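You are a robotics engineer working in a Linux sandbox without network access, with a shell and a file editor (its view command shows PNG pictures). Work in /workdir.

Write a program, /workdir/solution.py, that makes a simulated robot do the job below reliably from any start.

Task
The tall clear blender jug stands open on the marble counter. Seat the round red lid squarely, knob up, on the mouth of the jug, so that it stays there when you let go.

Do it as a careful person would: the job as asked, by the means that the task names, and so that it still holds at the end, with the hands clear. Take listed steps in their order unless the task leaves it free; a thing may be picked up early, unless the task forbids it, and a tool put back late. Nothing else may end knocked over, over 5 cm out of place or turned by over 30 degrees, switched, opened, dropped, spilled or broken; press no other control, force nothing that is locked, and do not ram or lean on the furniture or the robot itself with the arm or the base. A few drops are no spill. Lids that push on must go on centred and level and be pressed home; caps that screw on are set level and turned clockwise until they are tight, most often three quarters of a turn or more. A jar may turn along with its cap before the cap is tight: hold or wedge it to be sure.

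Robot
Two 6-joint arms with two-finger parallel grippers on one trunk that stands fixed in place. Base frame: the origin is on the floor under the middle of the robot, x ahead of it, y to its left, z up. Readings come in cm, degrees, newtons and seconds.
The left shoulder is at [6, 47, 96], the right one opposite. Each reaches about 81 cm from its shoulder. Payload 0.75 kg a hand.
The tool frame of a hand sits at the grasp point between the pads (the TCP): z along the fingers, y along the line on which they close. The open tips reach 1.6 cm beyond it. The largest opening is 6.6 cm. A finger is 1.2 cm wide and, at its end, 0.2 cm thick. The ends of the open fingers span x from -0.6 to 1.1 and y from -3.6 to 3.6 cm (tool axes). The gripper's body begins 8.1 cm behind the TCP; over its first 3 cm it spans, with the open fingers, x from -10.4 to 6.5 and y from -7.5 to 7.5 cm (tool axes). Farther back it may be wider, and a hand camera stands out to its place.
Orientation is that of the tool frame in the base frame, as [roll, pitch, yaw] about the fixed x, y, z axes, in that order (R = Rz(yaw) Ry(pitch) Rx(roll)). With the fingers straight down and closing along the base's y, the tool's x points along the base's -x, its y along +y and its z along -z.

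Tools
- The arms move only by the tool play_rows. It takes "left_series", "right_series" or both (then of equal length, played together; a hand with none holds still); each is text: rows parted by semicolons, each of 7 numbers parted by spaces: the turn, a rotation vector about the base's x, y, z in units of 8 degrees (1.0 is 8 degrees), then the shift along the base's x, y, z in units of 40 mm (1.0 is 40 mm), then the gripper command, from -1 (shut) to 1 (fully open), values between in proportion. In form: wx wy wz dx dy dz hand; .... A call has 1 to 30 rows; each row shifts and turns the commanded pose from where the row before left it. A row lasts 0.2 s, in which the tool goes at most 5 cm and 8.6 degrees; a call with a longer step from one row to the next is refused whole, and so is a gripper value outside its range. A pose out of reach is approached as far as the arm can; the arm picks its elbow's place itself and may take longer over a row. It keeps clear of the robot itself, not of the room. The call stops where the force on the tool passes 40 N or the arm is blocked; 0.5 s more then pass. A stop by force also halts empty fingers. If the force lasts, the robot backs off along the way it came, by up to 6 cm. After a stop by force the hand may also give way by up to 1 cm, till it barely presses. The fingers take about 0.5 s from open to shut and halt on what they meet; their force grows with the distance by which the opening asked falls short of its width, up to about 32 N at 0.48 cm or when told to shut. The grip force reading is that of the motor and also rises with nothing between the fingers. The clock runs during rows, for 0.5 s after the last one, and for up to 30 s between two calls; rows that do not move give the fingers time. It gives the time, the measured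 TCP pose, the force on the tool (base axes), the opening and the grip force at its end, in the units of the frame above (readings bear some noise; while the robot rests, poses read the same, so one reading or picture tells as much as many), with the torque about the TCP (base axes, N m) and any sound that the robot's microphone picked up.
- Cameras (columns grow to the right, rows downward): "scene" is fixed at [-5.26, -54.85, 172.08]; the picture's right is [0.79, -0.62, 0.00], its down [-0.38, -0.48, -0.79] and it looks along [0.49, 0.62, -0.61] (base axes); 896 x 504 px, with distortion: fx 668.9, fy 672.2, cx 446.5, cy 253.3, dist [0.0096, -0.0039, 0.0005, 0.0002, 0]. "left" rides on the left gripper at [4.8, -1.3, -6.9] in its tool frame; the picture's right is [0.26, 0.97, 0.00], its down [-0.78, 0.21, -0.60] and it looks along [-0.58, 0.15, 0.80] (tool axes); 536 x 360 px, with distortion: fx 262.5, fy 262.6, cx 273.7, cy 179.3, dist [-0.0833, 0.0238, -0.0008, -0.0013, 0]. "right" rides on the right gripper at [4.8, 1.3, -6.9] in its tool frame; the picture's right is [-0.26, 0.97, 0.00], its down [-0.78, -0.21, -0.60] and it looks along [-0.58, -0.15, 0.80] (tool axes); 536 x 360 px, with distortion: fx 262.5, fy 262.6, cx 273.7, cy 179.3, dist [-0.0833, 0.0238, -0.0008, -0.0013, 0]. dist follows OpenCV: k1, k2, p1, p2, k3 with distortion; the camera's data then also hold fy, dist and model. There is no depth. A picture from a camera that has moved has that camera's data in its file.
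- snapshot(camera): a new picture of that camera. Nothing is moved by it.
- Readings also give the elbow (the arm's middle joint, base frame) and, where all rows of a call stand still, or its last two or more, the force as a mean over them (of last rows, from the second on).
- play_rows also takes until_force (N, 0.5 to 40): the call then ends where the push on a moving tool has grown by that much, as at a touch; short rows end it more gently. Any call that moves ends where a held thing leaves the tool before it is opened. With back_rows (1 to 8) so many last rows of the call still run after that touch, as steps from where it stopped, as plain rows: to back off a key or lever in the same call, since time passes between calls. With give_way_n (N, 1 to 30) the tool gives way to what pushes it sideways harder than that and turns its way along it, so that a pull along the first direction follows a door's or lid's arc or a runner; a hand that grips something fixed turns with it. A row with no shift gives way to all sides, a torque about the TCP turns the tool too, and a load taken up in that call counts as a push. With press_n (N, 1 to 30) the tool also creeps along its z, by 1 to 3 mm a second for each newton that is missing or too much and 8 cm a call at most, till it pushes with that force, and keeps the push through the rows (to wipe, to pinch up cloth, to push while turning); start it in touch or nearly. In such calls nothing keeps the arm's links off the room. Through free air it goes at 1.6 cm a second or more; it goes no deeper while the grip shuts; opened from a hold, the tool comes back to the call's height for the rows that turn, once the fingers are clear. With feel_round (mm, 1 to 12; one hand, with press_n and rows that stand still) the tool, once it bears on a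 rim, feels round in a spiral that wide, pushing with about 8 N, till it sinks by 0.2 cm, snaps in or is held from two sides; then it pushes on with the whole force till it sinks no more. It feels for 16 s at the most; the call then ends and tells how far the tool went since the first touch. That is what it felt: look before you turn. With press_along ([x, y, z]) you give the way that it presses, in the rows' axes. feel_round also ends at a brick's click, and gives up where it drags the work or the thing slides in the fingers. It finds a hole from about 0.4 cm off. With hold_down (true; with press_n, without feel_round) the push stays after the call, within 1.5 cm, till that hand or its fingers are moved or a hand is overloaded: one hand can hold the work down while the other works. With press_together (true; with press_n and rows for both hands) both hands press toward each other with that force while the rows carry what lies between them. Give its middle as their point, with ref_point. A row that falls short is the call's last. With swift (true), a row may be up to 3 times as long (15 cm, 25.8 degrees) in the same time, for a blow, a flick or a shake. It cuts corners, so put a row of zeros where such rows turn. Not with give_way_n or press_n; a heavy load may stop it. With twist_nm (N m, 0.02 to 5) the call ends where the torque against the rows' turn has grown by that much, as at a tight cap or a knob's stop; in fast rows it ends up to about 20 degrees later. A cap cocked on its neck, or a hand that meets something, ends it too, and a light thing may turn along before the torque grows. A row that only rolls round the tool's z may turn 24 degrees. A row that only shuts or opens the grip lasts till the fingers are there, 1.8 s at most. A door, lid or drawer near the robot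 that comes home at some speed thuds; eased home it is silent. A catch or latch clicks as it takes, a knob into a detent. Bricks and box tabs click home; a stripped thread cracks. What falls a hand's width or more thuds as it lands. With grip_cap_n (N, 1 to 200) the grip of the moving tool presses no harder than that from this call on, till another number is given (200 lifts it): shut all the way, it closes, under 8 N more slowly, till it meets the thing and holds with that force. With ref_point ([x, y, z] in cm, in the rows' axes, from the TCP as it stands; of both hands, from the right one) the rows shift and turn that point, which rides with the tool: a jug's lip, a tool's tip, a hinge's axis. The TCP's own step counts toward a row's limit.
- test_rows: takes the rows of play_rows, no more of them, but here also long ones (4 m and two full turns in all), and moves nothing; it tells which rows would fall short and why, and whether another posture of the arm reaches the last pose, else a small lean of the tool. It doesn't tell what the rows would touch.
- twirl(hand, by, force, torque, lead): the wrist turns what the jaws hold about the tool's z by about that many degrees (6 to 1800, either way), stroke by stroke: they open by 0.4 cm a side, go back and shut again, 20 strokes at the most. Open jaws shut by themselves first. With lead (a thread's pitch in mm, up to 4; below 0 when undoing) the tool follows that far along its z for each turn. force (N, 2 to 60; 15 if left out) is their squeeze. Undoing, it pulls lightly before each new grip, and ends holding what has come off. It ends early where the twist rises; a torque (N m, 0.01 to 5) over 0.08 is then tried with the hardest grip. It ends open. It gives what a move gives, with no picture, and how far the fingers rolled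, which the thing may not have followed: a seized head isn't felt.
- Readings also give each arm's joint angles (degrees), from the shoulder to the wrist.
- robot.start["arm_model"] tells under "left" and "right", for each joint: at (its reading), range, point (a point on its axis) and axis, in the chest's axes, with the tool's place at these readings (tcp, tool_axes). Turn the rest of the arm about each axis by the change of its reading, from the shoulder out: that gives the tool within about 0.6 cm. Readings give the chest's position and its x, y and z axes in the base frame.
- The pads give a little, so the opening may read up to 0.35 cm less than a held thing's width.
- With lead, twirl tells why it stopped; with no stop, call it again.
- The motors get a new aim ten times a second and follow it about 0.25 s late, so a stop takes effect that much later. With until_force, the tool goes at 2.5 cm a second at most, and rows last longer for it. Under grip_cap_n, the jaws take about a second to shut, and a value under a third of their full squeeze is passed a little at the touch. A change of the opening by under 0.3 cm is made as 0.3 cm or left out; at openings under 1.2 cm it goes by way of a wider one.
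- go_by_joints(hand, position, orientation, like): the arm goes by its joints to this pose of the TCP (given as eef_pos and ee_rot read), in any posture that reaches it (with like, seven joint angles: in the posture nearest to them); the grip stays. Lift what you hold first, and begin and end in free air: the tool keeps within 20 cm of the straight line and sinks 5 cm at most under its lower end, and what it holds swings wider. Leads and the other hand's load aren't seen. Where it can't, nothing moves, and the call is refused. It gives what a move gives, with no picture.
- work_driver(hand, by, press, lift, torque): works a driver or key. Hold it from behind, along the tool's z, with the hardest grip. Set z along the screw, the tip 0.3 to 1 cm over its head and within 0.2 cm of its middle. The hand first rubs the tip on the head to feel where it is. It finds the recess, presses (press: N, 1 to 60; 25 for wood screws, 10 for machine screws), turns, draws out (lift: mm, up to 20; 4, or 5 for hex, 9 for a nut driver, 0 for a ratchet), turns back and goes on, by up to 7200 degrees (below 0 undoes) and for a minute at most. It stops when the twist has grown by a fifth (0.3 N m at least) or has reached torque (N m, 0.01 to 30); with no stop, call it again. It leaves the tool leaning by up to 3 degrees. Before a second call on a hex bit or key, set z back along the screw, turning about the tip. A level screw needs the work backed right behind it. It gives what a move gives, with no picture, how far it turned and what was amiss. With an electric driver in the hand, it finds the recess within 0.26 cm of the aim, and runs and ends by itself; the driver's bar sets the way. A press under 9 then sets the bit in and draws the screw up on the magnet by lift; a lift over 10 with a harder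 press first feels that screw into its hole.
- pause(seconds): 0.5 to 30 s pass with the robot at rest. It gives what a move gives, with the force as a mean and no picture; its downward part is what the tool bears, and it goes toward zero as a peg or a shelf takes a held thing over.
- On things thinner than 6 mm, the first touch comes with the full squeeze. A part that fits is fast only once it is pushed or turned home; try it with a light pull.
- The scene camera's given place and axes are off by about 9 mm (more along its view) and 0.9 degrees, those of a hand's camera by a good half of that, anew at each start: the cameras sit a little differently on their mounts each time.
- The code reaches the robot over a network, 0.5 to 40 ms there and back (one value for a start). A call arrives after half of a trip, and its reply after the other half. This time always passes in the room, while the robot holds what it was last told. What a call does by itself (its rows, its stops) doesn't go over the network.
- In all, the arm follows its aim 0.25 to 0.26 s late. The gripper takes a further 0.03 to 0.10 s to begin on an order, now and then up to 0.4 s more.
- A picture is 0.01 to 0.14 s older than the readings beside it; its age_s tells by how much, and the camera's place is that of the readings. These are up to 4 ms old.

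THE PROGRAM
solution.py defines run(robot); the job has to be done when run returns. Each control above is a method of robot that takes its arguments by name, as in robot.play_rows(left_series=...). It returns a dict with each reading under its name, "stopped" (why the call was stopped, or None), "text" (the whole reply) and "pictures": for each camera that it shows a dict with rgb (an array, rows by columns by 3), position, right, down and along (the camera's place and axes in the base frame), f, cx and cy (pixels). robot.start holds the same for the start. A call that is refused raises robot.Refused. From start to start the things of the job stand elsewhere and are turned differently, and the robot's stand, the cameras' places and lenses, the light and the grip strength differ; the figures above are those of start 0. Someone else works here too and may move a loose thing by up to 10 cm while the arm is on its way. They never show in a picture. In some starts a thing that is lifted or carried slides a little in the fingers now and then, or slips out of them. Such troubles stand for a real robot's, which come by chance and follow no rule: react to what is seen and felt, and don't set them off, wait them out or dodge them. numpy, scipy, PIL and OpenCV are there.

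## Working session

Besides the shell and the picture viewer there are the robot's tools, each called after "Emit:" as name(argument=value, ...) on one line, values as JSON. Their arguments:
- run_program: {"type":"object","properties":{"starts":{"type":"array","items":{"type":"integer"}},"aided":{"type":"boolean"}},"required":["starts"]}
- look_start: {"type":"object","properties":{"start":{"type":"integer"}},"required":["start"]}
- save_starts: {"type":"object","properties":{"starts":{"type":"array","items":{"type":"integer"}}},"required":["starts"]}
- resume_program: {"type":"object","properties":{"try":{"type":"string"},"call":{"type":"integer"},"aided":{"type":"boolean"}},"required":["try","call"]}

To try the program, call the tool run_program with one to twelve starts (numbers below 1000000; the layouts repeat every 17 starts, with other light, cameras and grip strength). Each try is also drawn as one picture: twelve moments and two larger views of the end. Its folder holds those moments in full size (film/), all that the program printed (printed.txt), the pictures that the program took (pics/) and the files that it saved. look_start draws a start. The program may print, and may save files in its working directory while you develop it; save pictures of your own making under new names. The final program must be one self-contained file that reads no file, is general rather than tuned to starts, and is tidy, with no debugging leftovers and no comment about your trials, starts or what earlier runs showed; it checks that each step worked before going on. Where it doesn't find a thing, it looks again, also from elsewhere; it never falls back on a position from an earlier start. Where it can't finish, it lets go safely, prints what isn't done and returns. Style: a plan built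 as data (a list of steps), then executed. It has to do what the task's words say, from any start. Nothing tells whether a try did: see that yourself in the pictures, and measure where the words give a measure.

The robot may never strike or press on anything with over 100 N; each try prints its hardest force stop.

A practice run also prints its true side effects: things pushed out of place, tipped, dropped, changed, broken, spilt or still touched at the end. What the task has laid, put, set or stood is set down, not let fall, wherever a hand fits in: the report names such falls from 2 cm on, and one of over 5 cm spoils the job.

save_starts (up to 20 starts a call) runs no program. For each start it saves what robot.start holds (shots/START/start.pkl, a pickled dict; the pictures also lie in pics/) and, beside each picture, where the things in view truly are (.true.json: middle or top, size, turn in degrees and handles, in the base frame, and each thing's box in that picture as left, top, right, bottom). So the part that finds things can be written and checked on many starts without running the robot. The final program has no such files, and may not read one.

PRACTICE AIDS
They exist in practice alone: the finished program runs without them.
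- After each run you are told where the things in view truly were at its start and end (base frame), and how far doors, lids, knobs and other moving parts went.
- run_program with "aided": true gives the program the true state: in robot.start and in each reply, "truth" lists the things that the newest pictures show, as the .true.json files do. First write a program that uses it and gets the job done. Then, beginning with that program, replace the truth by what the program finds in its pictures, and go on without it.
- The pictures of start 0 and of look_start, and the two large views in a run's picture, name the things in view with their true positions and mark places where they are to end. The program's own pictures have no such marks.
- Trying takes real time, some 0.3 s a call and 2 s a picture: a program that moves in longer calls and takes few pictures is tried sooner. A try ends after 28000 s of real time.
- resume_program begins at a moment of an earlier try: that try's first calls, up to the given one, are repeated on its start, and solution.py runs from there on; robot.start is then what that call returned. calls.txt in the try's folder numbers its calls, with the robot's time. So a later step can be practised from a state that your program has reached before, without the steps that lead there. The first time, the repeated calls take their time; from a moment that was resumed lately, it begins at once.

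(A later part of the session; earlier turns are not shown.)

Emit:
run_program(starts=[100,101,102,103,104,105,106,107,108,109,110,111], aided=false)

```text
start 100: the program ran to its end; ended at 148 s after 131 calls; force stops 0; side effects: none; picture: runs/021_start100/film.png
truly, at the start (base frame, cm): blender lid middle [47.7, -9.7, 92.0], turned 80.0 degrees; blender jug middle [45.6, 7.1, 100.3], turned 96.0 degrees; wine bottle cap middle [45.5, -44.5, 121.1], turned -90.0 degrees; wine bottle middle [45.5, -44.5, 106.3], turned -90.0 degrees; wine cooler middle [45.5, -44.5, 99.5], turned -90.0 degrees; kitchen roll middle [45.0, -32.0, 102.7], turned -90.0 degrees; kitchen roll stand middle [45.0, -32.0, 106.7], turned -90.0 degrees; pale green towel middle [45.3, 46.5, 90.7], its own corners [[36.8, 68.2, 90.7], [36.8, 24.8, 90.7], [53.8, 24.9, 90.7], [53.7, 68.1, 90.7]], 100% lying open; white tray middle [45.3, 47.5, 91.3], turned -90.0 degrees; air fryer timer middle [59.7, -44.5, 114.0], turned to 0.0 degrees (shut 0.0, open 240.0); mini oven door middle [58.3, 46.2, 106.1], turned to 0.0 degrees (shut 0.0, open 80.0); air fryer heat dial middle [59.7, -34.5, 114.0], turned to 0.0 degrees (shut 0.0, open 270.0); sandwich press switch middle [61.0, 35.0, 119.1], turned to -0.0 degrees (shut 0.0, open 20.0); mini oven heat dial middle [57.2, 25.7, 111.0], turned to 0.0 degrees (shut 0.0, open 250.0); microwave start key middle [57.6, -19.8, 106.5], slid to -0.0 (shut 0.0, open 0.3); sandwich press lid middle [70.0, 42.5, 124.1], turned to -0.0 degrees (shut 0.0, open 48.0)
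truly, at the end (base frame, cm): blender lid middle [47.5, 7.4, 112.5], turned 160.0 degrees; blender jug middle [45.6, 7.1, 100.3], turned 97.0 degrees; kitchen roll middle [45.0, -32.0, 102.7], turned -90.0 degrees; kitchen roll stand middle [45.0, -32.0, 106.7], turned -90.0 degrees; wine bottle cap middle [45.5, -44.5, 121.1], turned -90.0 degrees; wine bottle middle [45.5, -44.5, 106.3], turned -90.0 degrees; wine cooler middle [45.5, -44.5, 99.5], turned -90.0 degrees
truly, parts that move: air fryer timer turns from 0 (shut) to 240 (open) degrees: 0 at the start, 0 to 0 on the way, 0 at the end; mini oven door turns from 0 (shut) to 80 (open) degrees: 0 at the start, 0 to 0 on the way, 0 at the end; air fryer heat dial turns from 0 (shut) to 270 (open) degrees: 0 at the start, 0 to 0 on the way, 0 at the end; sandwich press switch turns from 0 (shut) to 20 (open) degrees: -0 at the start, -0 to -0 on the way, -0 at the end; mini oven heat dial turns from 0 (shut) to 250 (open) degrees: 0 at the start, 0 to 0 on the way, 0 at the end; microwave start key slides from 0 (shut) to 3 (open) mm: -0 at the start, -0 to -0 on the way, -0 at the end; sandwich press lid turns from 0 (shut) to 48 (open) degrees: -0 at the start, -0 to -0 on the way, -0 at the end; mini oven mode dial turns from 0 (shut) to 120 (open) degrees: 0 at the start, 0 to 0 on the way, 0 at the end
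Could not pick up the lid: the lid has moved.
The lid is pressed home on the jug.

start 101: the program ran to its end; ended at 133 s after 130 calls; force stops 0; side effects: none; picture: runs/021_start101/film.png
truly, at the start (base frame, cm): blender lid middle [44.2, -10.6, 92.0], turned 178.0 degrees; blender jug middle [45.5, 9.2, 100.3], turned -16.0 degrees; wine bottle cap middle [45.5, -44.5, 121.1], turned -90.0 degrees; wine bottle middle [45.5, -44.5, 106.3], turned -90.0 degrees; wine cooler middle [45.5, -44.5, 99.5], turned -90.0 degrees; kitchen roll middle [45.0, -32.0, 102.7], turned -90.0 degrees; kitchen roll stand middle [45.0, -32.0, 106.7], turned -90.0 degrees; pale green towel middle [45.3, 46.5, 90.7], its own corners [[36.8, 68.2, 90.7], [36.8, 24.8, 90.7], [53.8, 24.9, 90.7], [53.7, 68.1, 90.7]], 100% lying open; white tray middle [45.3, 47.5, 91.3], turned -90.0 degrees; air fryer timer middle [59.7, -44.5, 114.0], turned to 0.0 degrees (shut 0.0, open 240.0); mini oven door middle [58.3, 46.2, 106.1], turned to 0.0 degrees (shut 0.0, open 80.0); air fryer heat dial middle [59.7, -34.5, 114.0], turned to 0.0 degrees (shut 0.0, open 270.0); sandwich press switch middle [61.0, 35.0, 119.1], turned to -0.0 degrees (shut 0.0, open 20.0); mini oven heat dial middle [57.2, 25.7, 111.0], turned to 0.0 degrees (shut 0.0, open 250.0); mini oven mode dial middle [57.2, 25.7, 104.0], turned to 0.0 degrees (shut 0.0, open 120.0); mini oven timer middle [57.2, 25.7, 97.0], turned to 0.0 degrees (shut 0.0, open 240.0)
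truly, at the end (base frame, cm): blender lid middle [45.0, 7.4, 112.5], turned -107.0 degrees; blender jug middle [45.5, 9.2, 100.3], turned -15.0 degrees; kitchen roll middle [45.0, -32.0, 102.7], turned -90.0 degrees; kitchen roll stand middle [45.0, -32.0, 106.7], turned -90.0 degrees; wine bottle cap middle [45.5, -44.5, 121.1], turned -90.0 degrees; wine bottle middle [45.5, -44.5, 106.3], turned -90.0 degrees; wine cooler middle [45.5, -44.5, 99.5], turned -90.0 degrees
truly, parts that move: air fryer timer turns from 0 (shut) to 240 (open) degrees: 0 at the start, 0 to 0 on the way, 0 at the end; mini oven door turns from 0 (shut) to 80 (open) degrees: 0 at the start, 0 to 0 on the way, 0 at the end; air fryer heat dial turns from 0 (shut) to 270 (open) degrees: 0 at the start, 0 to 0 on the way, 0 at the end; sandwich press switch turns from 0 (shut) to 20 (open) degrees: -0 at the start, -0 to -0 on the way, -0 at the end; mini oven heat dial turns from 0 (shut) to 250 (open) degrees: 0 at the start, 0 to 0 on the way, 0 at the end; mini oven mode dial turns from 0 (shut) to 120 (open) degrees: 0 at the start, 0 to 0 on the way, 0 at the end; mini oven timer turns from 0 (shut) to 240 (open) degrees: 0 at the start, 0 to 0 on the way, 0 at the end; sandwich press lid turns from 0 (shut) to 48 (open) degrees: -0 at the start, -0 to -0 on the way, -0 at the end
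The lid is pressed home on the jug.

start 102: the program ran to its end; ended at 181 s after 184 calls; force stops 1, the hardest at 40 N; side effects: none; picture: runs/021_start102/film.png
truly, at the start (base frame, cm): blender lid middle [51.0, -15.4, 92.0], turned 15.0 degrees; blender jug middle [48.8, 10.1, 100.3], turned -175.0 degrees; wine bottle cap middle [50.5, -44.5, 121.1], turned -90.0 degrees; wine bottle middle [50.5, -44.5, 106.3], turned -90.0 degrees; wine cooler middle [50.5, -44.5, 99.5], turned -90.0 degrees; kitchen roll middle [50.0, -32.0, 102.7], turned -90.0 degrees; kitchen roll stand middle [50.0, -32.0, 106.7], turned -90.0 degrees; pale green towel middle [50.3, 46.5, 90.7], its own corners [[41.8, 68.2, 90.7], [41.8, 24.8, 90.7], [58.8, 24.9, 90.7], [58.7, 68.1, 90.7]], 100% lying open; white tray middle [50.3, 47.5, 91.3], turned -90.0 degrees; air fryer timer middle [64.7, -44.5, 114.0], turned to 0.0 degrees (shut 0.0, open 240.0); mini oven door middle [63.3, 46.2, 106.1], turned to 0.0 degrees (shut 0.0, open 80.0); air fryer heat dial middle [64.7, -34.5, 114.0], turned to 0.0 degrees (shut 0.0, open 270.0); sandwich press switch middle [66.0, 35.0, 119.1], turned to -0.0 degrees (shut 0.0, open 20.0); mini oven heat dial middle [62.2, 25.7, 111.0], turned to 0.0 degrees (shut 0.0, open 250.0); mini oven mode dial middle [62.2, 25.7, 104.0], turned to 0.0 degrees (shut 0.0, open 120.0); mini oven timer middle [62.2, 25.7, 97.0], turned to 0.0 degrees (shut 0.0, open 240.0)
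truly, at the end (base frame, cm): blender lid middle [48.6, 11.9, 112.5], turned 96.0 degrees; blender jug middle [48.7, 10.0, 100.3], turned -176.0 degrees; kitchen roll middle [50.0, -32.0, 102.7], turned -90.0 degrees; kitchen roll stand middle [50.0, -32.0, 106.7], turned -90.0 degrees; wine bottle cap middle [50.5, -44.5, 121.1], turned -90.0 degrees; wine bottle middle [50.5, -44.5, 106.3], turned -90.0 degrees
truly, parts that move: air fryer timer turns from 0 (shut) to 240 (open) degrees: 0 at the start, 0 to 0 on the way, 0 at the end; mini oven door turns from 0 (shut) to 80 (open) degrees: 0 at the start, 0 to 0 on the way, 0 at the end; air fryer heat dial turns from 0 (shut) to 270 (open) degrees: 0 at the start, 0 to 0 on the way, 0 at the end; sandwich press switch turns from 0 (shut) to 20 (open) degrees: -0 at the start, -0 to -0 on the way, -0 at the end; mini oven heat dial turns from 0 (shut) to 250 (open) degrees: 0 at the start, 0 to 0 on the way, 0 at the end; mini oven mode dial turns from 0 (shut) to 120 (open) degrees: 0 at the start, 0 to 0 on the way, 0 at the end; mini oven timer turns from 0 (shut) to 240 (open) degrees: 0 at the start, 0 to 0 on the way, 0 at the end; water box tap button slides from 0 (shut) to 4 (open) mm: -0 at the start, -0 to -0 on the way, -0 at the end
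The lid is pressed home on the jug.

start 103: the program ran to its end; ended at 254 s after 197 calls; force stops 0; side effects: blender lid on the floor; blender lid was dropped, not set down; picture: runs/021_start103/film.png
truly, at the start (base frame, cm): blender lid middle [50.2, -14.4, 92.0], turned 86.0 degrees; blender jug middle [47.8, 4.6, 100.3], turned 87.0 degrees; wine bottle middle [50.5, -49.5, 106.3], turned -90.0 degrees; kitchen roll middle [50.0, -37.0, 102.7], turned -90.0 degrees; wine cooler middle [50.5, -49.5, 99.5], turned -90.0 degrees; kitchen roll stand middle [50.0, -37.0, 106.7], turned -90.0 degrees; pale green towel middle [50.3, 41.5, 90.7], its own corners [[41.8, 63.2, 90.7], [41.8, 19.8, 90.7], [58.8, 19.9, 90.7], [58.7, 63.1, 90.7]], 100% lying open; white tray middle [50.3, 42.5, 91.3], turned -90.0 degrees; mini oven door middle [63.3, 41.2, 106.1], turned to 0.0 degrees (shut 0.0, open 80.0); air fryer heat dial middle [64.7, -39.5, 114.0], turned to 0.0 degrees (shut 0.0, open 270.0); sandwich press switch middle [66.0, 30.0, 119.1], turned to -0.0 degrees (shut 0.0, open 20.0); microwave start key middle [62.6, -24.8, 106.5], slid to -0.0 (shut 0.0, open 0.3); water box tap button middle [40.4, 80.5, 95.7], slid to -0.0 (shut 0.0, open 0.4); microwave stop key middle [62.6, -24.8, 102.5], slid to -0.0 (shut 0.0, open 0.3); water box middle [50.0, 80.5, 104.5], turned -90.0 degrees; mini oven heat dial middle [62.2, 20.7, 111.0], turned to 0.0 degrees (shut 0.0, open 250.0)
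truly, at the end (base frame, cm): blender jug middle [47.8, 4.6, 100.3], turned 87.0 degrees; kitchen roll middle [50.0, -37.0, 102.7], turned -90.0 degrees; kitchen roll stand middle [50.0, -37.0, 106.7], turned -90.0 degrees
truly, parts that move: mini oven door turns from 0 (shut) to 80 (open) degrees: 0 at the start, 0 to 0 on the way, 0 at the end; air fryer heat dial turns from 0 (shut) to 270 (open) degrees: 0 at the start, 0 to 0 on the way, 0 at the end; sandwich press switch turns from 0 (shut) to 20 (open) degrees: -0 at the start, -0 to -0 on the way, -0 at the end; microwave start key slides from 0 (shut) to 3 (open) mm: -0 at the start, -0 to -0 on the way, -0 at the end; water box tap button slides from 0 (shut) to 4 (open) mm: -0 at the start, -0 to -0 on the way, -0 at the end; microwave stop key slides from 0 (shut) to 3 (open) mm: -0 at the start, -0 to -0 on the way, -0 at the end; mini oven heat dial turns from 0 (shut) to 250 (open) degrees: 0 at the start, 0 to 0 on the way, 0 at the end; mini oven mode dial turns from 0 (shut) to 120 (open) degrees: 0 at the start, 0 to 0 on the way, 0 at the end
Could not seat the lid and press it home: the left arm stopped in row 15 (left hand): the held thing left the tool; the commanded pose is now the measured one.
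Could not find the lid and the jug: the lid is nowhere in sight.
Could not find the lid and the jug: the lid is nowhere in sight.
Could not find the lid and the jug: the lid is nowhere in sight.
Could not find the lid and the jug: the lid is nowhere in sight.
Could not find the lid and the jug: the lid is nowhere in sight.
Not done: the lid is not seated on the jug.

start 104: the program ran to its end; ended at 129 s after 122 calls; force stops 0; side effects: none; picture: runs/021_start104/film.png
truly, at the start (base frame, cm): blender lid middle [47.0, -8.0, 92.0], turned -102.0 degrees; blender jug middle [47.4, 11.6, 100.3], turned -180.0 degrees; wine bottle cap middle [45.5, -44.5, 121.1], turned -90.0 degrees; wine bottle middle [45.5, -44.5, 106.3], turned -90.0 degrees; wine cooler middle [45.5, -44.5, 99.5], turned -90.0 degrees; kitchen roll middle [45.0, -32.0, 102.7], turned -90.0 degrees; kitchen roll stand middle [45.0, -32.0, 106.7], turned -90.0 degrees; pale green towel middle [45.3, 46.5, 90.7], its own corners [[36.8, 68.2, 90.7], [36.8, 24.8, 90.7], [53.8, 24.9, 90.7], [53.7, 68.1, 90.7]], 100% lying open; white tray middle [45.3, 47.5, 91.3], turned -90.0 degrees; air fryer timer middle [59.7, -44.5, 114.0], turned to 0.0 degrees (shut 0.0, open 240.0); mini oven door middle [58.3, 46.2, 106.1], turned to 0.0 degrees (shut 0.0, open 80.0); air fryer heat dial middle [59.7, -34.5, 114.0], turned to 0.0 degrees (shut 0.0, open 270.0); sandwich press switch middle [61.0, 35.0, 119.1], turned to -0.0 degrees (shut 0.0, open 20.0); mini oven heat dial middle [57.2, 25.7, 111.0], turned to 0.0 degrees (shut 0.0, open 250.0); mini oven mode dial middle [57.2, 25.7, 104.0], turned to 0.0 degrees (shut 0.0, open 120.0); mini oven timer middle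 [57.2, 25.7, 97.0], turned to 0.0 degrees (shut 0.0, open 240.0)
truly, at the end (base frame, cm): blender lid middle [47.4, 13.6, 112.5], turned -52.0 degrees; blender jug middle [47.5, 11.7, 100.3], turned -178.0 degrees; kitchen roll middle [45.0, -32.0, 102.7], turned -90.0 degrees; kitchen roll stand middle [45.0, -32.0, 106.7], turned -90.0 degrees; wine bottle cap middle [45.5, -44.5, 121.1], turned -90.0 degrees; wine bottle middle [45.5, -44.5, 106.3], turned -90.0 degrees; wine cooler middle [45.5, -44.5, 99.5], turned -90.0 degrees
truly, parts that move: air fryer timer turns from 0 (shut) to 240 (open) degrees: 0 at the start, 0 to 0 on the way, 0 at the end; mini oven door turns from 0 (shut) to 80 (open) degrees: 0 at the start, 0 to 0 on the way, 0 at the end; air fryer heat dial turns from 0 (shut) to 270 (open) degrees: 0 at the start, 0 to 0 on the way, 0 at the end; sandwich press switch turns from 0 (shut) to 20 (open) degrees: -0 at the start, -0 to -0 on the way, -0 at the end; mini oven heat dial turns from 0 (shut) to 250 (open) degrees: 0 at the start, 0 to 0 on the way, 0 at the end; mini oven mode dial turns from 0 (shut) to 120 (open) degrees: 0 at the start, 0 to 0 on the way, 0 at the end; mini oven timer turns from 0 (shut) to 240 (open) degrees: 0 at the start, 0 to 0 on the way, 0 at the end; sandwich press lid turns from 0 (shut) to 48 (open) degrees: -0 at the start, -0 to -0 on the way, -0 at the end
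The lid is pressed home on the jug.

start 105: the program ran to its end; ended at 147 s after 142 calls; force stops 0; side effects: none; picture: runs/021_start105/film.png
truly, at the start (base frame, cm): blender lid middle [49.5, -14.4, 92.0], turned -151.0 degrees; blender jug middle [52.9, 3.0, 100.3], turned -90.0 degrees; wine bottle cap middle [50.5, -49.5, 121.1], turned -90.0 degrees; wine bottle middle [50.5, -49.5, 106.3], turned -90.0 degrees; kitchen roll middle [50.0, -37.0, 102.7], turned -90.0 degrees; wine cooler middle [50.5, -49.5, 99.5], turned -90.0 degrees; kitchen roll stand middle [50.0, -37.0, 106.7], turned -90.0 degrees; pale green towel middle [50.3, 41.5, 90.7], its own corners [[41.8, 63.2, 90.7], [41.8, 19.8, 90.7], [58.8, 19.9, 90.7], [58.7, 63.1, 90.7]], 100% lying open; white tray middle [50.3, 42.5, 91.3], turned -90.0 degrees; air fryer timer middle [64.7, -49.5, 114.0], turned to 0.0 degrees (shut 0.0, open 240.0); mini oven door middle [63.3, 41.2, 106.1], turned to 0.0 degrees (shut 0.0, open 80.0); air fryer heat dial middle [64.7, -39.5, 114.0], turned to 0.0 degrees (shut 0.0, open 270.0); sandwich press switch middle [66.0, 30.0, 119.1], turned to -0.0 degrees (shut 0.0, open 20.0); water box tap button middle [40.4, 80.5, 95.7], slid to -0.0 (shut 0.0, open 0.4); microwave start key middle [62.6, -24.8, 106.5], slid to -0.0 (shut 0.0, open 0.3); water box middle [50.0, 80.5, 104.5], turned -90.0 degrees
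truly, at the end (base frame, cm): blender lid middle [51.0, 3.1, 112.5], turned -70.0 degrees; blender jug middle [53.0, 3.1, 100.3], turned -89.0 degrees; kitchen roll middle [50.0, -37.0, 102.7], turned -90.0 degrees; kitchen roll stand middle [50.0, -37.0, 106.7], turned -90.0 degrees
truly, parts that move: air fryer timer turns from 0 (shut) to 240 (open) degrees: 0 at the start, 0 to 0 on the way, 0 at the end; mini oven door turns from 0 (shut) to 80 (open) degrees: 0 at the start, 0 to 0 on the way, 0 at the end; air fryer heat dial turns from 0 (shut) to 270 (open) degrees: 0 at the start, 0 to 0 on the way, 0 at the end; sandwich press switch turns from 0 (shut) to 20 (open) degrees: -0 at the start, -0 to -0 on the way, -0 at the end; water box tap button slides from 0 (shut) to 4 (open) mm: -0 at the start, -0 to -0 on the way, -0 at the end; microwave start key slides from 0 (shut) to 3 (open) mm: -0 at the start, -0 to -0 on the way, -0 at the end; microwave stop key slides from 0 (shut) to 3 (open) mm: -0 at the start, -0 to -0 on the way, -0 at the end; microwave time dial turns from 0 (shut) to 300 (open) degrees: 0 at the start, 0 to 0 on the way, 0 at the end
The lid is pressed home on the jug.

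start 106: the program ran to its end; ended at 157 s after 148 calls; force stops 0; side effects: none; picture: runs/021_start106/film.png
truly, at the start (base frame, cm): blender lid middle [44.3, -14.0, 92.0], turned -11.0 degrees; blender jug middle [44.9, 2.9, 100.3], turned 89.0 degrees; wine bottle middle [45.5, -44.5, 106.3], turned -90.0 degrees; wine cooler middle [45.5, -44.5, 99.5], turned -90.0 degrees; kitchen roll middle [45.0, -32.0, 102.7], turned -90.0 degrees; kitchen roll stand middle [45.0, -32.0, 106.7], turned -90.0 degrees; pale green towel middle [45.3, 46.5, 90.7], its own corners [[36.8, 68.2, 90.7], [36.8, 24.8, 90.7], [53.8, 24.9, 90.7], [53.7, 68.1, 90.7]], 100% lying open; white tray middle [45.3, 47.5, 91.3], turned -90.0 degrees; air fryer timer middle [59.7, -44.5, 114.0], turned to 0.0 degrees (shut 0.0, open 240.0); mini oven door middle [58.3, 46.2, 106.1], turned to 0.0 degrees (shut 0.0, open 80.0); air fryer heat dial middle [59.7, -34.5, 114.0], turned to 0.0 degrees (shut 0.0, open 270.0); sandwich press switch middle [61.0, 35.0, 119.1], turned to -0.0 degrees (shut 0.0, open 20.0); mini oven heat dial middle [57.2, 25.7, 111.0], turned to 0.0 degrees (shut 0.0, open 250.0); mini oven mode dial middle [57.2, 25.7, 104.0], turned to 0.0 degrees (shut 0.0, open 120.0); mini oven timer middle [57.2, 25.7, 97.0], turned to 0.0 degrees (shut 0.0, open 240.0); microwave start key middle [57.6, -19.8, 106.5], slid to -0.0 (shut 0.0, open 0.3)
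truly, at the end (base frame, cm): blender lid middle [46.8, 3.0, 112.5], turned 67.0 degrees; blender jug middle [44.9, 3.0, 100.3], turned 90.0 degrees; kitchen roll middle [45.0, -32.0, 102.7], turned -90.0 degrees; kitchen roll stand middle [45.0, -32.0, 106.7], turned -90.0 degrees; wine bottle cap middle [45.5, -44.5, 121.1], turned -90.0 degrees; wine bottle middle [45.5, -44.5, 106.3], turned -90.0 degrees; wine cooler middle [45.5, -44.5, 99.5], turned -90.0 degrees
truly, parts that move: air fryer timer turns from 0 (shut) to 240 (open) degrees: 0 at the start, 0 to 0 on the way, 0 at the end; mini oven door turns from 0 (shut) to 80 (open) degrees: 0 at the start, 0 to 0 on the way, 0 at the end; air fryer heat dial turns from 0 (shut) to 270 (open) degrees: 0 at the start, 0 to 0 on the way, 0 at the end; sandwich press switch turns from 0 (shut) to 20 (open) degrees: -0 at the start, -0 to -0 on the way, -0 at the end; mini oven heat dial turns from 0 (shut) to 250 (open) degrees: 0 at the start, 0 to 0 on the way, 0 at the end; mini oven mode dial turns from 0 (shut) to 120 (open) degrees: 0 at the start, 0 to 0 on the way, 0 at the end; mini oven timer turns from 0 (shut) to 240 (open) degrees: 0 at the start, 0 to 0 on the way, 0 at the end; microwave start key slides from 0 (shut) to 3 (open) mm: -0 at the start, -0 to -0 on the way, -0 at the end
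Could not pick up the lid: the lid has moved.
The lid is pressed home on the jug.

start 107: the program ran to its end; ended at 125 s after 116 calls; force stops 0; side effects: none; picture: runs/021_start107/film.png
truly, at the start (base frame, cm): blender lid middle [45.3, -10.9, 92.0], turned -8.0 degrees; blender jug middle [46.3, 8.5, 100.3], turned 108.0 degrees; wine bottle cap middle [45.5, -44.5, 121.1], turned -90.0 degrees; wine bottle middle [45.5, -44.5, 106.3], turned -90.0 degrees; wine cooler middle [45.5, -44.5, 99.5], turned -90.0 degrees; kitchen roll middle [45.0, -32.0, 102.7], turned -90.0 degrees; kitchen roll stand middle [45.0, -32.0, 106.7], turned -90.0 degrees; pale green towel middle [45.3, 46.5, 90.7], its own corners [[36.8, 68.2, 90.7], [36.8, 24.8, 90.7], [53.8, 24.9, 90.7], [53.7, 68.1, 90.7]], 100% lying open; white tray middle [45.3, 47.5, 91.3], turned -90.0 degrees; air fryer timer middle [59.7, -44.5, 114.0], turned to 0.0 degrees (shut 0.0, open 240.0); mini oven door middle [58.3, 46.2, 106.1], turned to 0.0 degrees (shut 0.0, open 80.0); air fryer heat dial middle [59.7, -34.5, 114.0], turned to 0.0 degrees (shut 0.0, open 270.0); sandwich press switch middle [61.0, 35.0, 119.1], turned to -0.0 degrees (shut 0.0, open 20.0); mini oven heat dial middle [57.2, 25.7, 111.0], turned to 0.0 degrees (shut 0.0, open 250.0); mini oven mode dial middle [57.2, 25.7, 104.0], turned to 0.0 degrees (shut 0.0, open 120.0); mini oven timer middle [57.2, 25.7, 97.0], turned to 0.0 degrees (shut 0.0, open 240.0)
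truly, at the end (base frame, cm): blender lid middle [48.2, 9.1, 112.5], turned 72.0 degrees; blender jug middle [46.4, 8.5, 100.3], turned 108.0 degrees; kitchen roll middle [45.0, -32.0, 102.7], turned -90.0 degrees; kitchen roll stand middle [45.0, -32.0, 106.7], turned -90.0 degrees; wine bottle cap middle [45.5, -44.5, 121.1], turned -90.0 degrees; wine bottle middle [45.5, -44.5, 106.3], turned -90.0 degrees; wine cooler middle [45.5, -44.5, 99.5], turned -90.0 degrees
truly, parts that move: air fryer timer turns from 0 (shut) to 240 (open) degrees: 0 at the start, 0 to 0 on the way, 0 at the end; mini oven door turns from 0 (shut) to 80 (open) degrees: 0 at the start, 0 to 0 on the way, 0 at the end; air fryer heat dial turns from 0 (shut) to 270 (open) degrees: 0 at the start, 0 to 0 on the way, 0 at the end; sandwich press switch turns from 0 (shut) to 20 (open) degrees: -0 at the start, -0 to -0 on the way, -0 at the end; mini oven heat dial turns from 0 (shut) to 250 (open) degrees: 0 at the start, 0 to 0 on the way, 0 at the end; mini oven mode dial turns from 0 (shut) to 120 (open) degrees: 0 at the start, 0 to 0 on the way, 0 at the end; mini oven timer turns from 0 (shut) to 240 (open) degrees: 0 at the start, 0 to 0 on the way, 0 at the end; sandwich press lid turns from 0 (shut) to 48 (open) degrees: -0 at the start, -0 to -0 on the way, -0 at the end
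The lid is pressed home on the jug.

start 108: the program ran to its end; ended at 132 s after 130 calls; force stops 0; side effects: none; picture: runs/021_start108/film.png
truly, at the start (base frame, cm): blender lid middle [38.8, -19.9, 92.0], turned -101.0 degrees; blender jug middle [42.0, 1.6, 100.3], turned 169.0 degrees; wine bottle cap middle [40.5, -49.5, 121.1], turned -90.0 degrees; wine bottle middle [40.5, -49.5, 106.3], turned -90.0 degrees; kitchen roll middle [40.0, -37.0, 102.7], turned -90.0 degrees; wine cooler middle [40.5, -49.5, 99.5], turned -90.0 degrees; kitchen roll stand middle [40.0, -37.0, 106.7], turned -90.0 degrees; air fryer timer middle [54.7, -49.5, 114.0], turned to 0.0 degrees (shut 0.0, open 240.0); mini oven door middle [53.3, 41.2, 106.1], turned to 0.0 degrees (shut 0.0, open 80.0); air fryer heat dial middle [54.7, -39.5, 114.0], turned to 0.0 degrees (shut 0.0, open 270.0); pale green towel middle [40.3, 41.5, 90.7], its own corners [[31.8, 63.2, 90.7], [31.8, 19.8, 90.7], [48.8, 19.9, 90.7], [48.7, 63.1, 90.7]], 100% lying open; white tray middle [40.3, 42.5, 91.3], turned -90.0 degrees; sandwich press switch middle [56.0, 30.0, 119.1], turned to -0.0 degrees (shut 0.0, open 20.0); microwave start key middle [52.6, -24.8, 106.5], slid to -0.0 (shut 0.0, open 0.3); microwave stop key middle [52.6, -24.8, 102.5], slid to -0.0 (shut 0.0, open 0.3); mini oven heat dial middle [52.2, 20.7, 111.0], turned to 0.0 degrees (shut 0.0, open 250.0)
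truly, at the end (base frame, cm): blender lid middle [42.4, 3.5, 112.5], turned -26.0 degrees; blender jug middle [42.0, 1.6, 100.3], turned 169.0 degrees; kitchen roll middle [40.0, -37.0, 102.7], turned -90.0 degrees; kitchen roll stand middle [40.0, -37.0, 106.7], turned -90.0 degrees; wine bottle cap middle [40.5, -49.5, 121.1], turned -90.0 degrees; wine bottle middle [40.5, -49.5, 106.3], turned -90.0 degrees; wine cooler middle [40.5, -49.5, 99.5], turned -90.0 degrees; pale green towel middle [40.3, 41.5, 90.7], its own corners [[31.8, 63.2, 90.7], [31.8, 19.8, 90.7], [48.8, 19.9, 90.7], [48.7, 63.1, 90.7]], 100% lying open; white tray middle [40.3, 42.5, 91.3], turned -90.0 degrees; microwave start key middle [52.6, -24.8, 106.5], slid to -0.0 (shut 0.0, open 0.3); microwave stop key middle [52.6, -24.8, 102.5], slid to -0.0 (shut 0.0, open 0.3); mini oven heat dial middle [52.2, 20.7, 111.0], turned to 0.0 degrees (shut 0.0, open 250.0); mini oven mode dial middle [52.2, 20.7, 104.0], turned to 0.0 degrees (shut 0.0, open 120.0); microwave time dial middle [52.2, -24.8, 95.8], turned to 0.0 degrees (shut 0.0, open 300.0); air fryer heat dial middle [54.7, -39.5, 114.0], turned to 0.0 degrees (shut 0.0, open 270.0)
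truly, parts that move: air fryer timer turns from 0 (shut) to 240 (open) degrees: 0 at the start, 0 to 0 on the way, 0 at the end; mini oven door turns from 0 (shut) to 80 (open) degrees: 0 at the start, 0 to 0 on the way, 0 at the end; air fryer heat dial turns from 0 (shut) to 270 (open) degrees: 0 at the start, 0 to 0 on the way, 0 at the end; sandwich press switch turns from 0 (shut) to 20 (open) degrees: -0 at the start, -0 to -0 on the way, -0 at the end; microwave start key slides from 0 (shut) to 3 (open) mm: -0 at the start, -0 to -0 on the way, -0 at the end; microwave stop key slides from 0 (shut) to 3 (open) mm: -0 at the start, -0 to -0 on the way, -0 at the end; mini oven heat dial turns from 0 (shut) to 250 (open) degrees: 0 at the start, 0 to 0 on the way, 0 at the end; sandwich press lid turns from 0 (shut) to 48 (open) degrees: -0 at the start, -0 to -0 on the way, -0 at the end
The lid is pressed home on the jug.

start 109: the program ran to its end; ended at 123 s after 114 calls; force stops 0; side effects: none; picture: runs/021_start109/film.png
truly, at the start (base frame, cm): blender lid middle [48.6, -7.3, 92.0], turned 86.0 degrees; blender jug middle [47.9, 8.0, 100.3], turned -90.0 degrees; wine bottle cap middle [45.5, -44.5, 121.1], turned -90.0 degrees; wine bottle middle [45.5, -44.5, 106.3], turned -90.0 degrees; wine cooler middle [45.5, -44.5, 99.5], turned -90.0 degrees; kitchen roll middle [45.0, -32.0, 102.7], turned -90.0 degrees; kitchen roll stand middle [45.0, -32.0, 106.7], turned -90.0 degrees; pale green towel middle [45.3, 46.5, 90.7], its own corners [[36.8, 68.2, 90.7], [36.8, 24.8, 90.7], [53.8, 24.9, 90.7], [53.7, 68.1, 90.7]], 100% lying open; white tray middle [45.3, 47.5, 91.3], turned -90.0 degrees; air fryer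 timer middle [59.7, -44.5, 114.0], turned to 0.0 degrees (shut 0.0, open 240.0); mini oven door middle [58.3, 46.2, 106.1], turned to 0.0 degrees (shut 0.0, open 80.0); air fryer heat dial middle [59.7, -34.5, 114.0], turned to 0.0 degrees (shut 0.0, open 270.0); sandwich press switch middle [61.0, 35.0, 119.1], turned to -0.0 degrees (shut 0.0, open 20.0); mini oven heat dial middle [57.2, 25.7, 111.0], turned to 0.0 degrees (shut 0.0, open 250.0); mini oven mode dial middle [57.2, 25.7, 104.0], turned to 0.0 degrees (shut 0.0, open 120.0); mini oven timer middle [57.2, 25.7, 97.0], turned to 0.0 degrees (shut 0.0, open 240.0)
truly, at the end (base frame, cm): blender lid middle [46.0, 8.1, 112.5], turned 141.0 degrees; blender jug middle [48.0, 8.1, 100.3], turned -90.0 degrees; kitchen roll middle [45.0, -32.0, 102.7], turned -90.0 degrees; kitchen roll stand middle [45.0, -32.0, 106.7], turned -90.0 degrees; wine bottle cap middle [45.5, -44.5, 121.1], turned -90.0 degrees; wine bottle middle [45.5, -44.5, 106.3], turned -90.0 degrees; wine cooler middle [45.5, -44.5, 99.5], turned -90.0 degrees
truly, parts that move: air fryer timer turns from 0 (shut) to 240 (open) degrees: 0 at the start, 0 to 0 on the way, 0 at the end; mini oven door turns from 0 (shut) to 80 (open) degrees: 0 at the start, 0 to 0 on the way, 0 at the end; air fryer heat dial turns from 0 (shut) to 270 (open) degrees: 0 at the start, 0 to 0 on the way, 0 at the end; sandwich press switch turns from 0 (shut) to 20 (open) degrees: -0 at the start, -0 to -0 on the way, -0 at the end; mini oven heat dial turns from 0 (shut) to 250 (open) degrees: 0 at the start, 0 to 0 on the way, 0 at the end; mini oven mode dial turns from 0 (shut) to 120 (open) degrees: 0 at the start, 0 to 0 on the way, 0 at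 the end; mini oven timer turns from 0 (shut) to 240 (open) degrees: 0 at the start, 0 to 0 on the way, 0 at the end; sandwich press lid turns from 0 (shut) to 48 (open) degrees: -0 at the start, -0 to -0 on the way, -0 at the end
The lid is pressed home on the jug.

start 110: the program ran to its end; ended at 157 s after 152 calls; force stops 0; side effects: none; picture: runs/021_start110/film.png
truly, at the start (base frame, cm): blender lid middle [50.8, -8.8, 92.0], turned -173.0 degrees; blender jug middle [50.2, 12.7, 100.3], turned 17.0 degrees; wine bottle cap middle [50.5, -39.5, 121.1], turned -90.0 degrees; wine bottle middle [50.5, -39.5, 106.3], turned -90.0 degrees; wine cooler middle [50.5, -39.5, 99.5], turned -90.0 degrees; kitchen roll middle [50.0, -27.0, 102.7], turned -90.0 degrees; pale green towel middle [50.3, 51.5, 90.7], its own corners [[41.8, 73.2, 90.7], [41.8, 29.8, 90.7], [58.8, 29.9, 90.7], [58.7, 73.1, 90.7]], 100% lying open; white tray middle [50.3, 52.5, 91.3], turned -90.0 degrees; kitchen roll stand middle [50.0, -27.0, 106.7], turned -90.0 degrees; mini oven door middle [63.3, 51.2, 106.1], turned to 0.0 degrees (shut 0.0, open 80.0); air fryer timer middle [64.7, -39.5, 114.0], turned to 0.0 degrees (shut 0.0, open 240.0); mini oven heat dial middle [62.2, 30.7, 111.0], turned to 0.0 degrees (shut 0.0, open 250.0); sandwich press switch middle [66.0, 40.0, 119.1], turned to -0.0 degrees (shut 0.0, open 20.0); mini oven mode dial middle [62.2, 30.7, 104.0], turned to 0.0 degrees (shut 0.0, open 120.0); air fryer heat dial middle [64.7, -29.5, 114.0], turned to 0.0 degrees (shut 0.0, open 270.0); mini oven timer middle [62.2, 30.7, 97.0], turned to 0.0 degrees (shut 0.0, open 240.0)
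truly, at the end (base frame, cm): blender lid middle [50.8, 10.8, 112.5], turned -123.0 degrees; blender jug middle [50.3, 12.7, 100.3], turned 17.0 degrees; kitchen roll middle [50.0, -27.0, 102.7], turned -90.0 degrees; wine bottle cap middle [50.5, -39.5, 121.1], turned -90.0 degrees; wine bottle middle [50.5, -39.5, 106.3], turned -90.0 degrees; kitchen roll stand middle [50.0, -27.0, 106.7], turned -90.0 degrees; wine cooler middle [50.5, -39.5, 99.5], turned -90.0 degrees
truly, parts that move: mini oven door turns from 0 (shut) to 80 (open) degrees: 0 at the start, 0 to 0 on the way, 0 at the end; air fryer timer turns from 0 (shut) to 240 (open) degrees: 0 at the start, 0 to 0 on the way, 0 at the end; mini oven heat dial turns from 0 (shut) to 250 (open) degrees: 0 at the start, 0 to 0 on the way, 0 at the end; sandwich press switch turns from 0 (shut) to 20 (open) degrees: -0 at the start, -0 to -0 on the way, -0 at the end; mini oven mode dial turns from 0 (shut) to 120 (open) degrees: 0 at the start, 0 to 0 on the way, 0 at the end; air fryer heat dial turns from 0 (shut) to 270 (open) degrees: 0 at the start, 0 to 0 on the way, 0 at the end; mini oven timer turns from 0 (shut) to 240 (open) degrees: 0 at the start, 0 to 0 on the way, 0 at the end; microwave stop key slides from 0 (shut) to 3 (open) mm: -0 at the start, -0 to -0 on the way, -0 at the end
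Could not pick up the lid: the lid has moved.
The lid is pressed home on the jug.

start 111: the program ran to its end; ended at 195 s after 143 calls; force stops 0; side effects: blender lid on the floor; blender lid was dropped, not set down; picture: runs/021_start111/film.png
truly, at the start (base frame, cm): blender lid middle [45.5, -10.0, 92.0], turned 130.0 degrees; blender jug middle [46.4, 14.9, 100.3], turned 147.0 degrees; wine bottle middle [45.5, -39.5, 106.3], turned -90.0 degrees; wine cooler middle [45.5, -39.5, 99.5], turned -90.0 degrees; kitchen roll middle [45.0, -27.0, 102.7], turned -90.0 degrees; pale green towel middle [45.3, 51.5, 90.7], its own corners [[36.8, 73.2, 90.7], [36.8, 29.8, 90.7], [53.8, 29.9, 90.7], [53.7, 73.1, 90.7]], 100% lying open; white tray middle [45.3, 52.5, 91.3], turned -90.0 degrees; mini oven door middle [58.3, 51.2, 106.1], turned to 0.0 degrees (shut 0.0, open 80.0); air fryer timer middle [59.7, -39.5, 114.0], turned to 0.0 degrees (shut 0.0, open 240.0); sandwich press switch middle [61.0, 40.0, 119.1], turned to -0.0 degrees (shut 0.0, open 20.0); mini oven heat dial middle [57.2, 30.7, 111.0], turned to 0.0 degrees (shut 0.0, open 250.0); kitchen roll stand middle [45.0, -27.0, 106.7], turned -90.0 degrees; mini oven mode dial middle [57.2, 30.7, 104.0], turned to 0.0 degrees (shut 0.0, open 120.0); air fryer heat dial middle [59.7, -29.5, 114.0], turned to 0.0 degrees (shut 0.0, open 270.0); mini oven timer middle [57.2, 30.7, 97.0], turned to 0.0 degrees (shut 0.0, open 240.0); sandwich press lid middle [70.0, 47.5, 124.1], turned to -0.0 degrees (shut 0.0, open 48.0)
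truly, at the end (base frame, cm): blender lid middle [31.0, -11.6, 2.0], turned -61.0 degrees; blender jug middle [46.4, 14.9, 100.3], turned 147.0 degrees; kitchen roll middle [45.0, -27.0, 102.7], turned -90.0 degrees; wine bottle cap middle [45.5, -39.5, 121.1], turned -90.0 degrees; kitchen roll stand middle [45.0, -27.0, 106.7], turned -90.0 degrees; wine bottle middle [45.5, -39.5, 106.3], turned -90.0 degrees; wine cooler middle [45.5, -39.5, 99.5], turned -90.0 degrees
truly, parts that move: mini oven door turns from 0 (shut) to 80 (open) degrees: 0 at the start, 0 to 0 on the way, 0 at the end; air fryer timer turns from 0 (shut) to 240 (open) degrees: 0 at the start, 0 to 0 on the way, 0 at the end; sandwich press switch turns from 0 (shut) to 20 (open) degrees: -0 at the start, -0 to -0 on the way, -0 at the end; mini oven heat dial turns from 0 (shut) to 250 (open) degrees: 0 at the start, 0 to 0 on the way, 0 at the end; mini oven mode dial turns from 0 (shut) to 120 (open) degrees: 0 at the start, 0 to 0 on the way, 0 at the end; air fryer heat dial turns from 0 (shut) to 270 (open) degrees: 0 at the start, 0 to 0 on the way, 0 at the end; mini oven timer turns from 0 (shut) to 240 (open) degrees: 0 at the start, 0 to 0 on the way, 0 at the end; sandwich press lid turns from 0 (shut) to 48 (open) degrees: -0 at the start, -0 to -0 on the way, -0 at the end
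Could not set the lid where both arms reach it: the right arm stopped in row 7 (right hand): the held thing left the tool; the commanded pose is now the measured one.
Could not find the lid and the jug: the lid is nowhere in sight.
Could not find the lid and the jug: the lid is nowhere in sight.
Could not find the lid and the jug: the lid is nowhere in sight.
Could not find the lid and the jug: the lid is nowhere in sight.
Could not find the lid and the jug: the lid is nowhere in sight.
Not done: the lid is not seated on the jug.
```

```bash
cd /workdir && for s in 103 111; do echo == $s; grep -B22 -A8 "left the tool" runs/021_start$s/trace.txt | cut -c1-230 | head -45; done
```

```text
== 103
    #65 70.9 l by [ 0.01 -0.01 -0.63] at [7.96, -1.28, 88.56] p48.9 F [0.2, 3.3, -2.4] J [117, -83, 29] op 6.6   
    #66 71.7 l by [ 0.03  0.09 -0.67] at [7.96, -1.56, 88.83] p50.0 F [0.8, 0.0, 4.0] J [117, -85, 29] op 6.6   
    #67 72.4 l by [ 0.03  0.26 -0.83] at [8.02, -1.45, 88.23] p50.3 F [0.2, -3.2, 6.2] J [118, -88, 29] op 6.6   
    #68 73.1 l by [-0.01  0.2  -0.47] at [7.99, -1.27, 87.72] p50.3 F [0.0, -3.2, 5.4] J [119, -90, 29] op 6.6   
    #69 73.8 l by [ 0.01  0.09 -0.16] at [7.99, -1.21, 87.65] p50.3 F [0.0, -3.9, 4.9] J [119, -91, 29] op 6.6   
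    #70 74.5 l by [ 0.01  0.05 -0.12] at [8.0, -1.14, 87.58] p50.3 F [-1.3, -2.9, 5.2] J [119, -91, 29] op 6.6   
  snap 19 #71 take left
    #72 75.3 l by [-0.13  0.17 -0.13] at [8.0, -0.94, 87.34] p50.2 F [-0.2, -3.9, 5.8] J [119, -92, 29] op 6.6   
    #73 76.0 l by [-0.11  0.02  0.03] at [7.85, -0.94, 87.28] p50.1 F [2.0, -0.8, 3.8] J [119, -92, 29] op 6.6   
  snap 20 #74 take left
    #75 77.9 l by [0. 0. 0.] at [7.81, -0.94, 87.25] p50.2 F [-1.3, -5.1, 4.1] J [119, -92, 29] op 4.62   
  snap 21 #76 check_hold left
HOLD op 4.62 miss [ 0.06 -0.01 -0.07] axis [-49.9  -1.2]
    #77 79.3 l by [0.  0.  3.5] at [7.95, -0.08, 88.47] p47.8 F [0.2, 0.9, -9.8] J [119, -82, 29] op 4.62   
    #78 80.1 l by [-0.08 -0.52  1.37] at [7.82, -0.7, 89.82] p47.9 F [2.6, 1.3, -10.0] J [117, -77, 30] op 4.62   
  snap 22 #79 check_hold left
HOLD op 4.62 miss [ 0.1  -0.06 -0.06] axis [-49.4  -1.2]
STEP raise_lid left
    #80 83.8 l by [ 2.61 10.14 29.81] at [9.9, 7.93, 120.12] p48.3 F [0.4, -1.2, -9.3] J [92, -31, 65] op 4.56   
  snap 23 #81 check_hold left
HOLD op 4.56 miss [ 0.08 -0.06 -0.71] axis [-49.8   0.3]
STEP seat left right
    #82 88.1 l by [28.97  7.15  2.13] at [39.12, 15.99, 123.54] p49.8 F [7.1, -4.8, 10.8] J [78, 2, 59] op 0.0  STOP stopped in row 15 (left hand): the held thing left the tool; the commanded pose is now the measured one HEARD thu
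SETBACK in seat the left arm stopped in row 15 (left hand): the held thing left the tool; the commanded pose is now the measured one
STEP clear_hands
STEP let_go right
    #83 89.2 r by [0. 0. 0.] at [37.47, -6.4, 118.74] p42.5 F [2.9, 2.2, 3.2] J [68, 0, 63] op 6.6   
    #84 90.3 r by [0. 0. 4.] at [37.33, -6.63, 122.98] p43.0 F [-11.2, -15.9, -16.2] J [56, 0, 72] op 6.6   
    #85 92.2 r by [-5.56 -7.08  0.  ] at [32.33, -13.0, 122.56] p42.0 F [10.9, 11.8, 13.5] J [76, 0, 69] op 6.6   
    #86 93.0 r by [0. 0. 0.] at [32.27, -13.05, 122.47] p41.8 F [10.0, 11.8, 13.8] J [77, 0, 69] op 6.6   
    #87 95.5 r by [-21.27 -14.95 -10.47] at [10.63, -28.23, 113.3] p27.0 F [0.8, 8.9, 7.5] J [114, -23, 92] op 6.6   
STEP let_go left
== 111
  snap 3 #12 take right
    #13 20.2 r by [ 7.82 -0.47 -3.19] at [39.95, -13.04, 97.05] p40.2 F [-8.2, -9.6, 0.0] J [102, -43, 49] op 6.6   
    #14 21.0 r by [ 0.13  0.25 -0.57] at [40.11, -12.84, 96.48] p40.2 F [-6.4, -8.7, 1.9] J [102, -44, 48] op 6.6   
    #15 21.8 r by [ 0.03  0.13 -0.23] at [40.16, -12.73, 96.24] p40.2 F [-6.1, -8.4, 0.8] J [102, -44, 48] op 6.6   
  snap 4 #16 take right
    #17 23.2 r by [ 5.07  0.32 -2.27] at [45.12, -12.37, 93.97] p40.3 F [-9.1, -10.0, 0.2] J [96, -44, 44] op 6.6   
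  snap 5 #18 take right
    #19 24.0 r by [0.27 0.13 0.09] at [45.44, -12.12, 94.01] p40.0 F [-9.2, -10.9, -0.2] J [95, -43, 43] op 6.6   
  snap 6 #20 take right
    #21 24.8 r by [ 0.06  0.01 -0.57] at [45.56, -12.02, 93.69] p39.9 F [-2.4, -2.2, 4.6] J [95, -43, 43] op 6.6   
    #22 25.5 r by [-0.02 -0.05 -0.3 ] at [45.67, -11.98, 93.53] p40.1 F [0.2, 2.2, 5.7] J [95, -43, 43] op 6.6   
    #23 26.3 r by [-0.09 -0.08 -0.2 ] at [45.66, -12.03, 93.34] p40.1 F [0.1, 1.2, 4.5] J [95, -44, 42] op 6.6   
    #24 27.0 r by [-0.08 -0.05 -0.09] at [45.58, -12.15, 93.12] p40.0 F [1.4, 2.8, 4.7] J [95, -44, 42] op 6.6   
  snap 7 #25 take right
    #26 28.4 r by [0. 0. 0.] at [45.62, -12.17, 93.1] p40.5 F [3.0, 3.7, 5.5] J [96, -45, 42] op 4.64   
  snap 8 #27 check_hold right
HOLD op 4.64 miss [ 0.02 -0.1  -0.06] axis [-46.6   0.4]
    #28 29.8 r by [0.  0.  3.5] at [45.42, -12.28, 94.31] p38.9 F [1.2, 1.0, -10.1] J [93, -41, 46] op 4.64   
    #29 30.6 r by [0.12 0.07 1.37] at [45.54, -12.2, 95.69] p38.9 F [1.5, 1.1, -9.2] J [92, -39, 47] op 4.64   
  snap 9 #30 check_hold right
HOLD op 4.64 miss [ 0.04 -0.1  -0.08] axis [-46.5   0.4]
STEP set_on_deck right
    #31 33.4 r by [-12.98  -0.66   0.  ] at [32.78, -12.55, 96.94] p39.9 F [2.9, 5.2, 2.2] J [109, -45, 54] op 0.0  STOP stopped in row 7 (right hand): the held thing left the tool; the commanded pose is now the measured one HEARD
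SETBACK in set_on_deck the right arm stopped in row 7 (right hand): the held thing left the tool; the commanded pose is now the measured one
STEP clear_hands
STEP let_go right
    #32 35.1 r by [0. 0. 0.] at [32.77, -12.55, 96.92] p39.9 F [0.1, 2.7, 1.8] J [109, -45, 54] op 6.6   
    #33 36.2 r by [0. 0. 4.] at [32.82, -12.54, 99.83] p39.6 F [2.4, 1.2, -8.3] J [104, -42, 59] op 6.6   
    #34 36.9 r by [-0.03 -0.01  0.65] at [32.8, -12.59, 100.45] p39.5 F [1.7, 0.8, -8.5] J [104, -41, 60] op 6.6   
    #35 38.9 r by [-8.99 -0.37  0.  ] at [23.91, -12.6, 101.16] p39.9 F [3.1, 13.3, -0.5] J [109, -42, 68] op 6.6   
    #36 39.6 r by [0.   0.   2.84] at [23.92, -12.81, 103.54] p40.2 F [1.9, 1.5, -8.0] J [106, -41, 72] op 6.6   
    #37 41.7 r by [-12.92 -15.19   8.46] at [11.02, -27.73, 113.1] p24.7 F [0.4, 2.6, -7.6] J [113, -19, 91] op 6.6   
```

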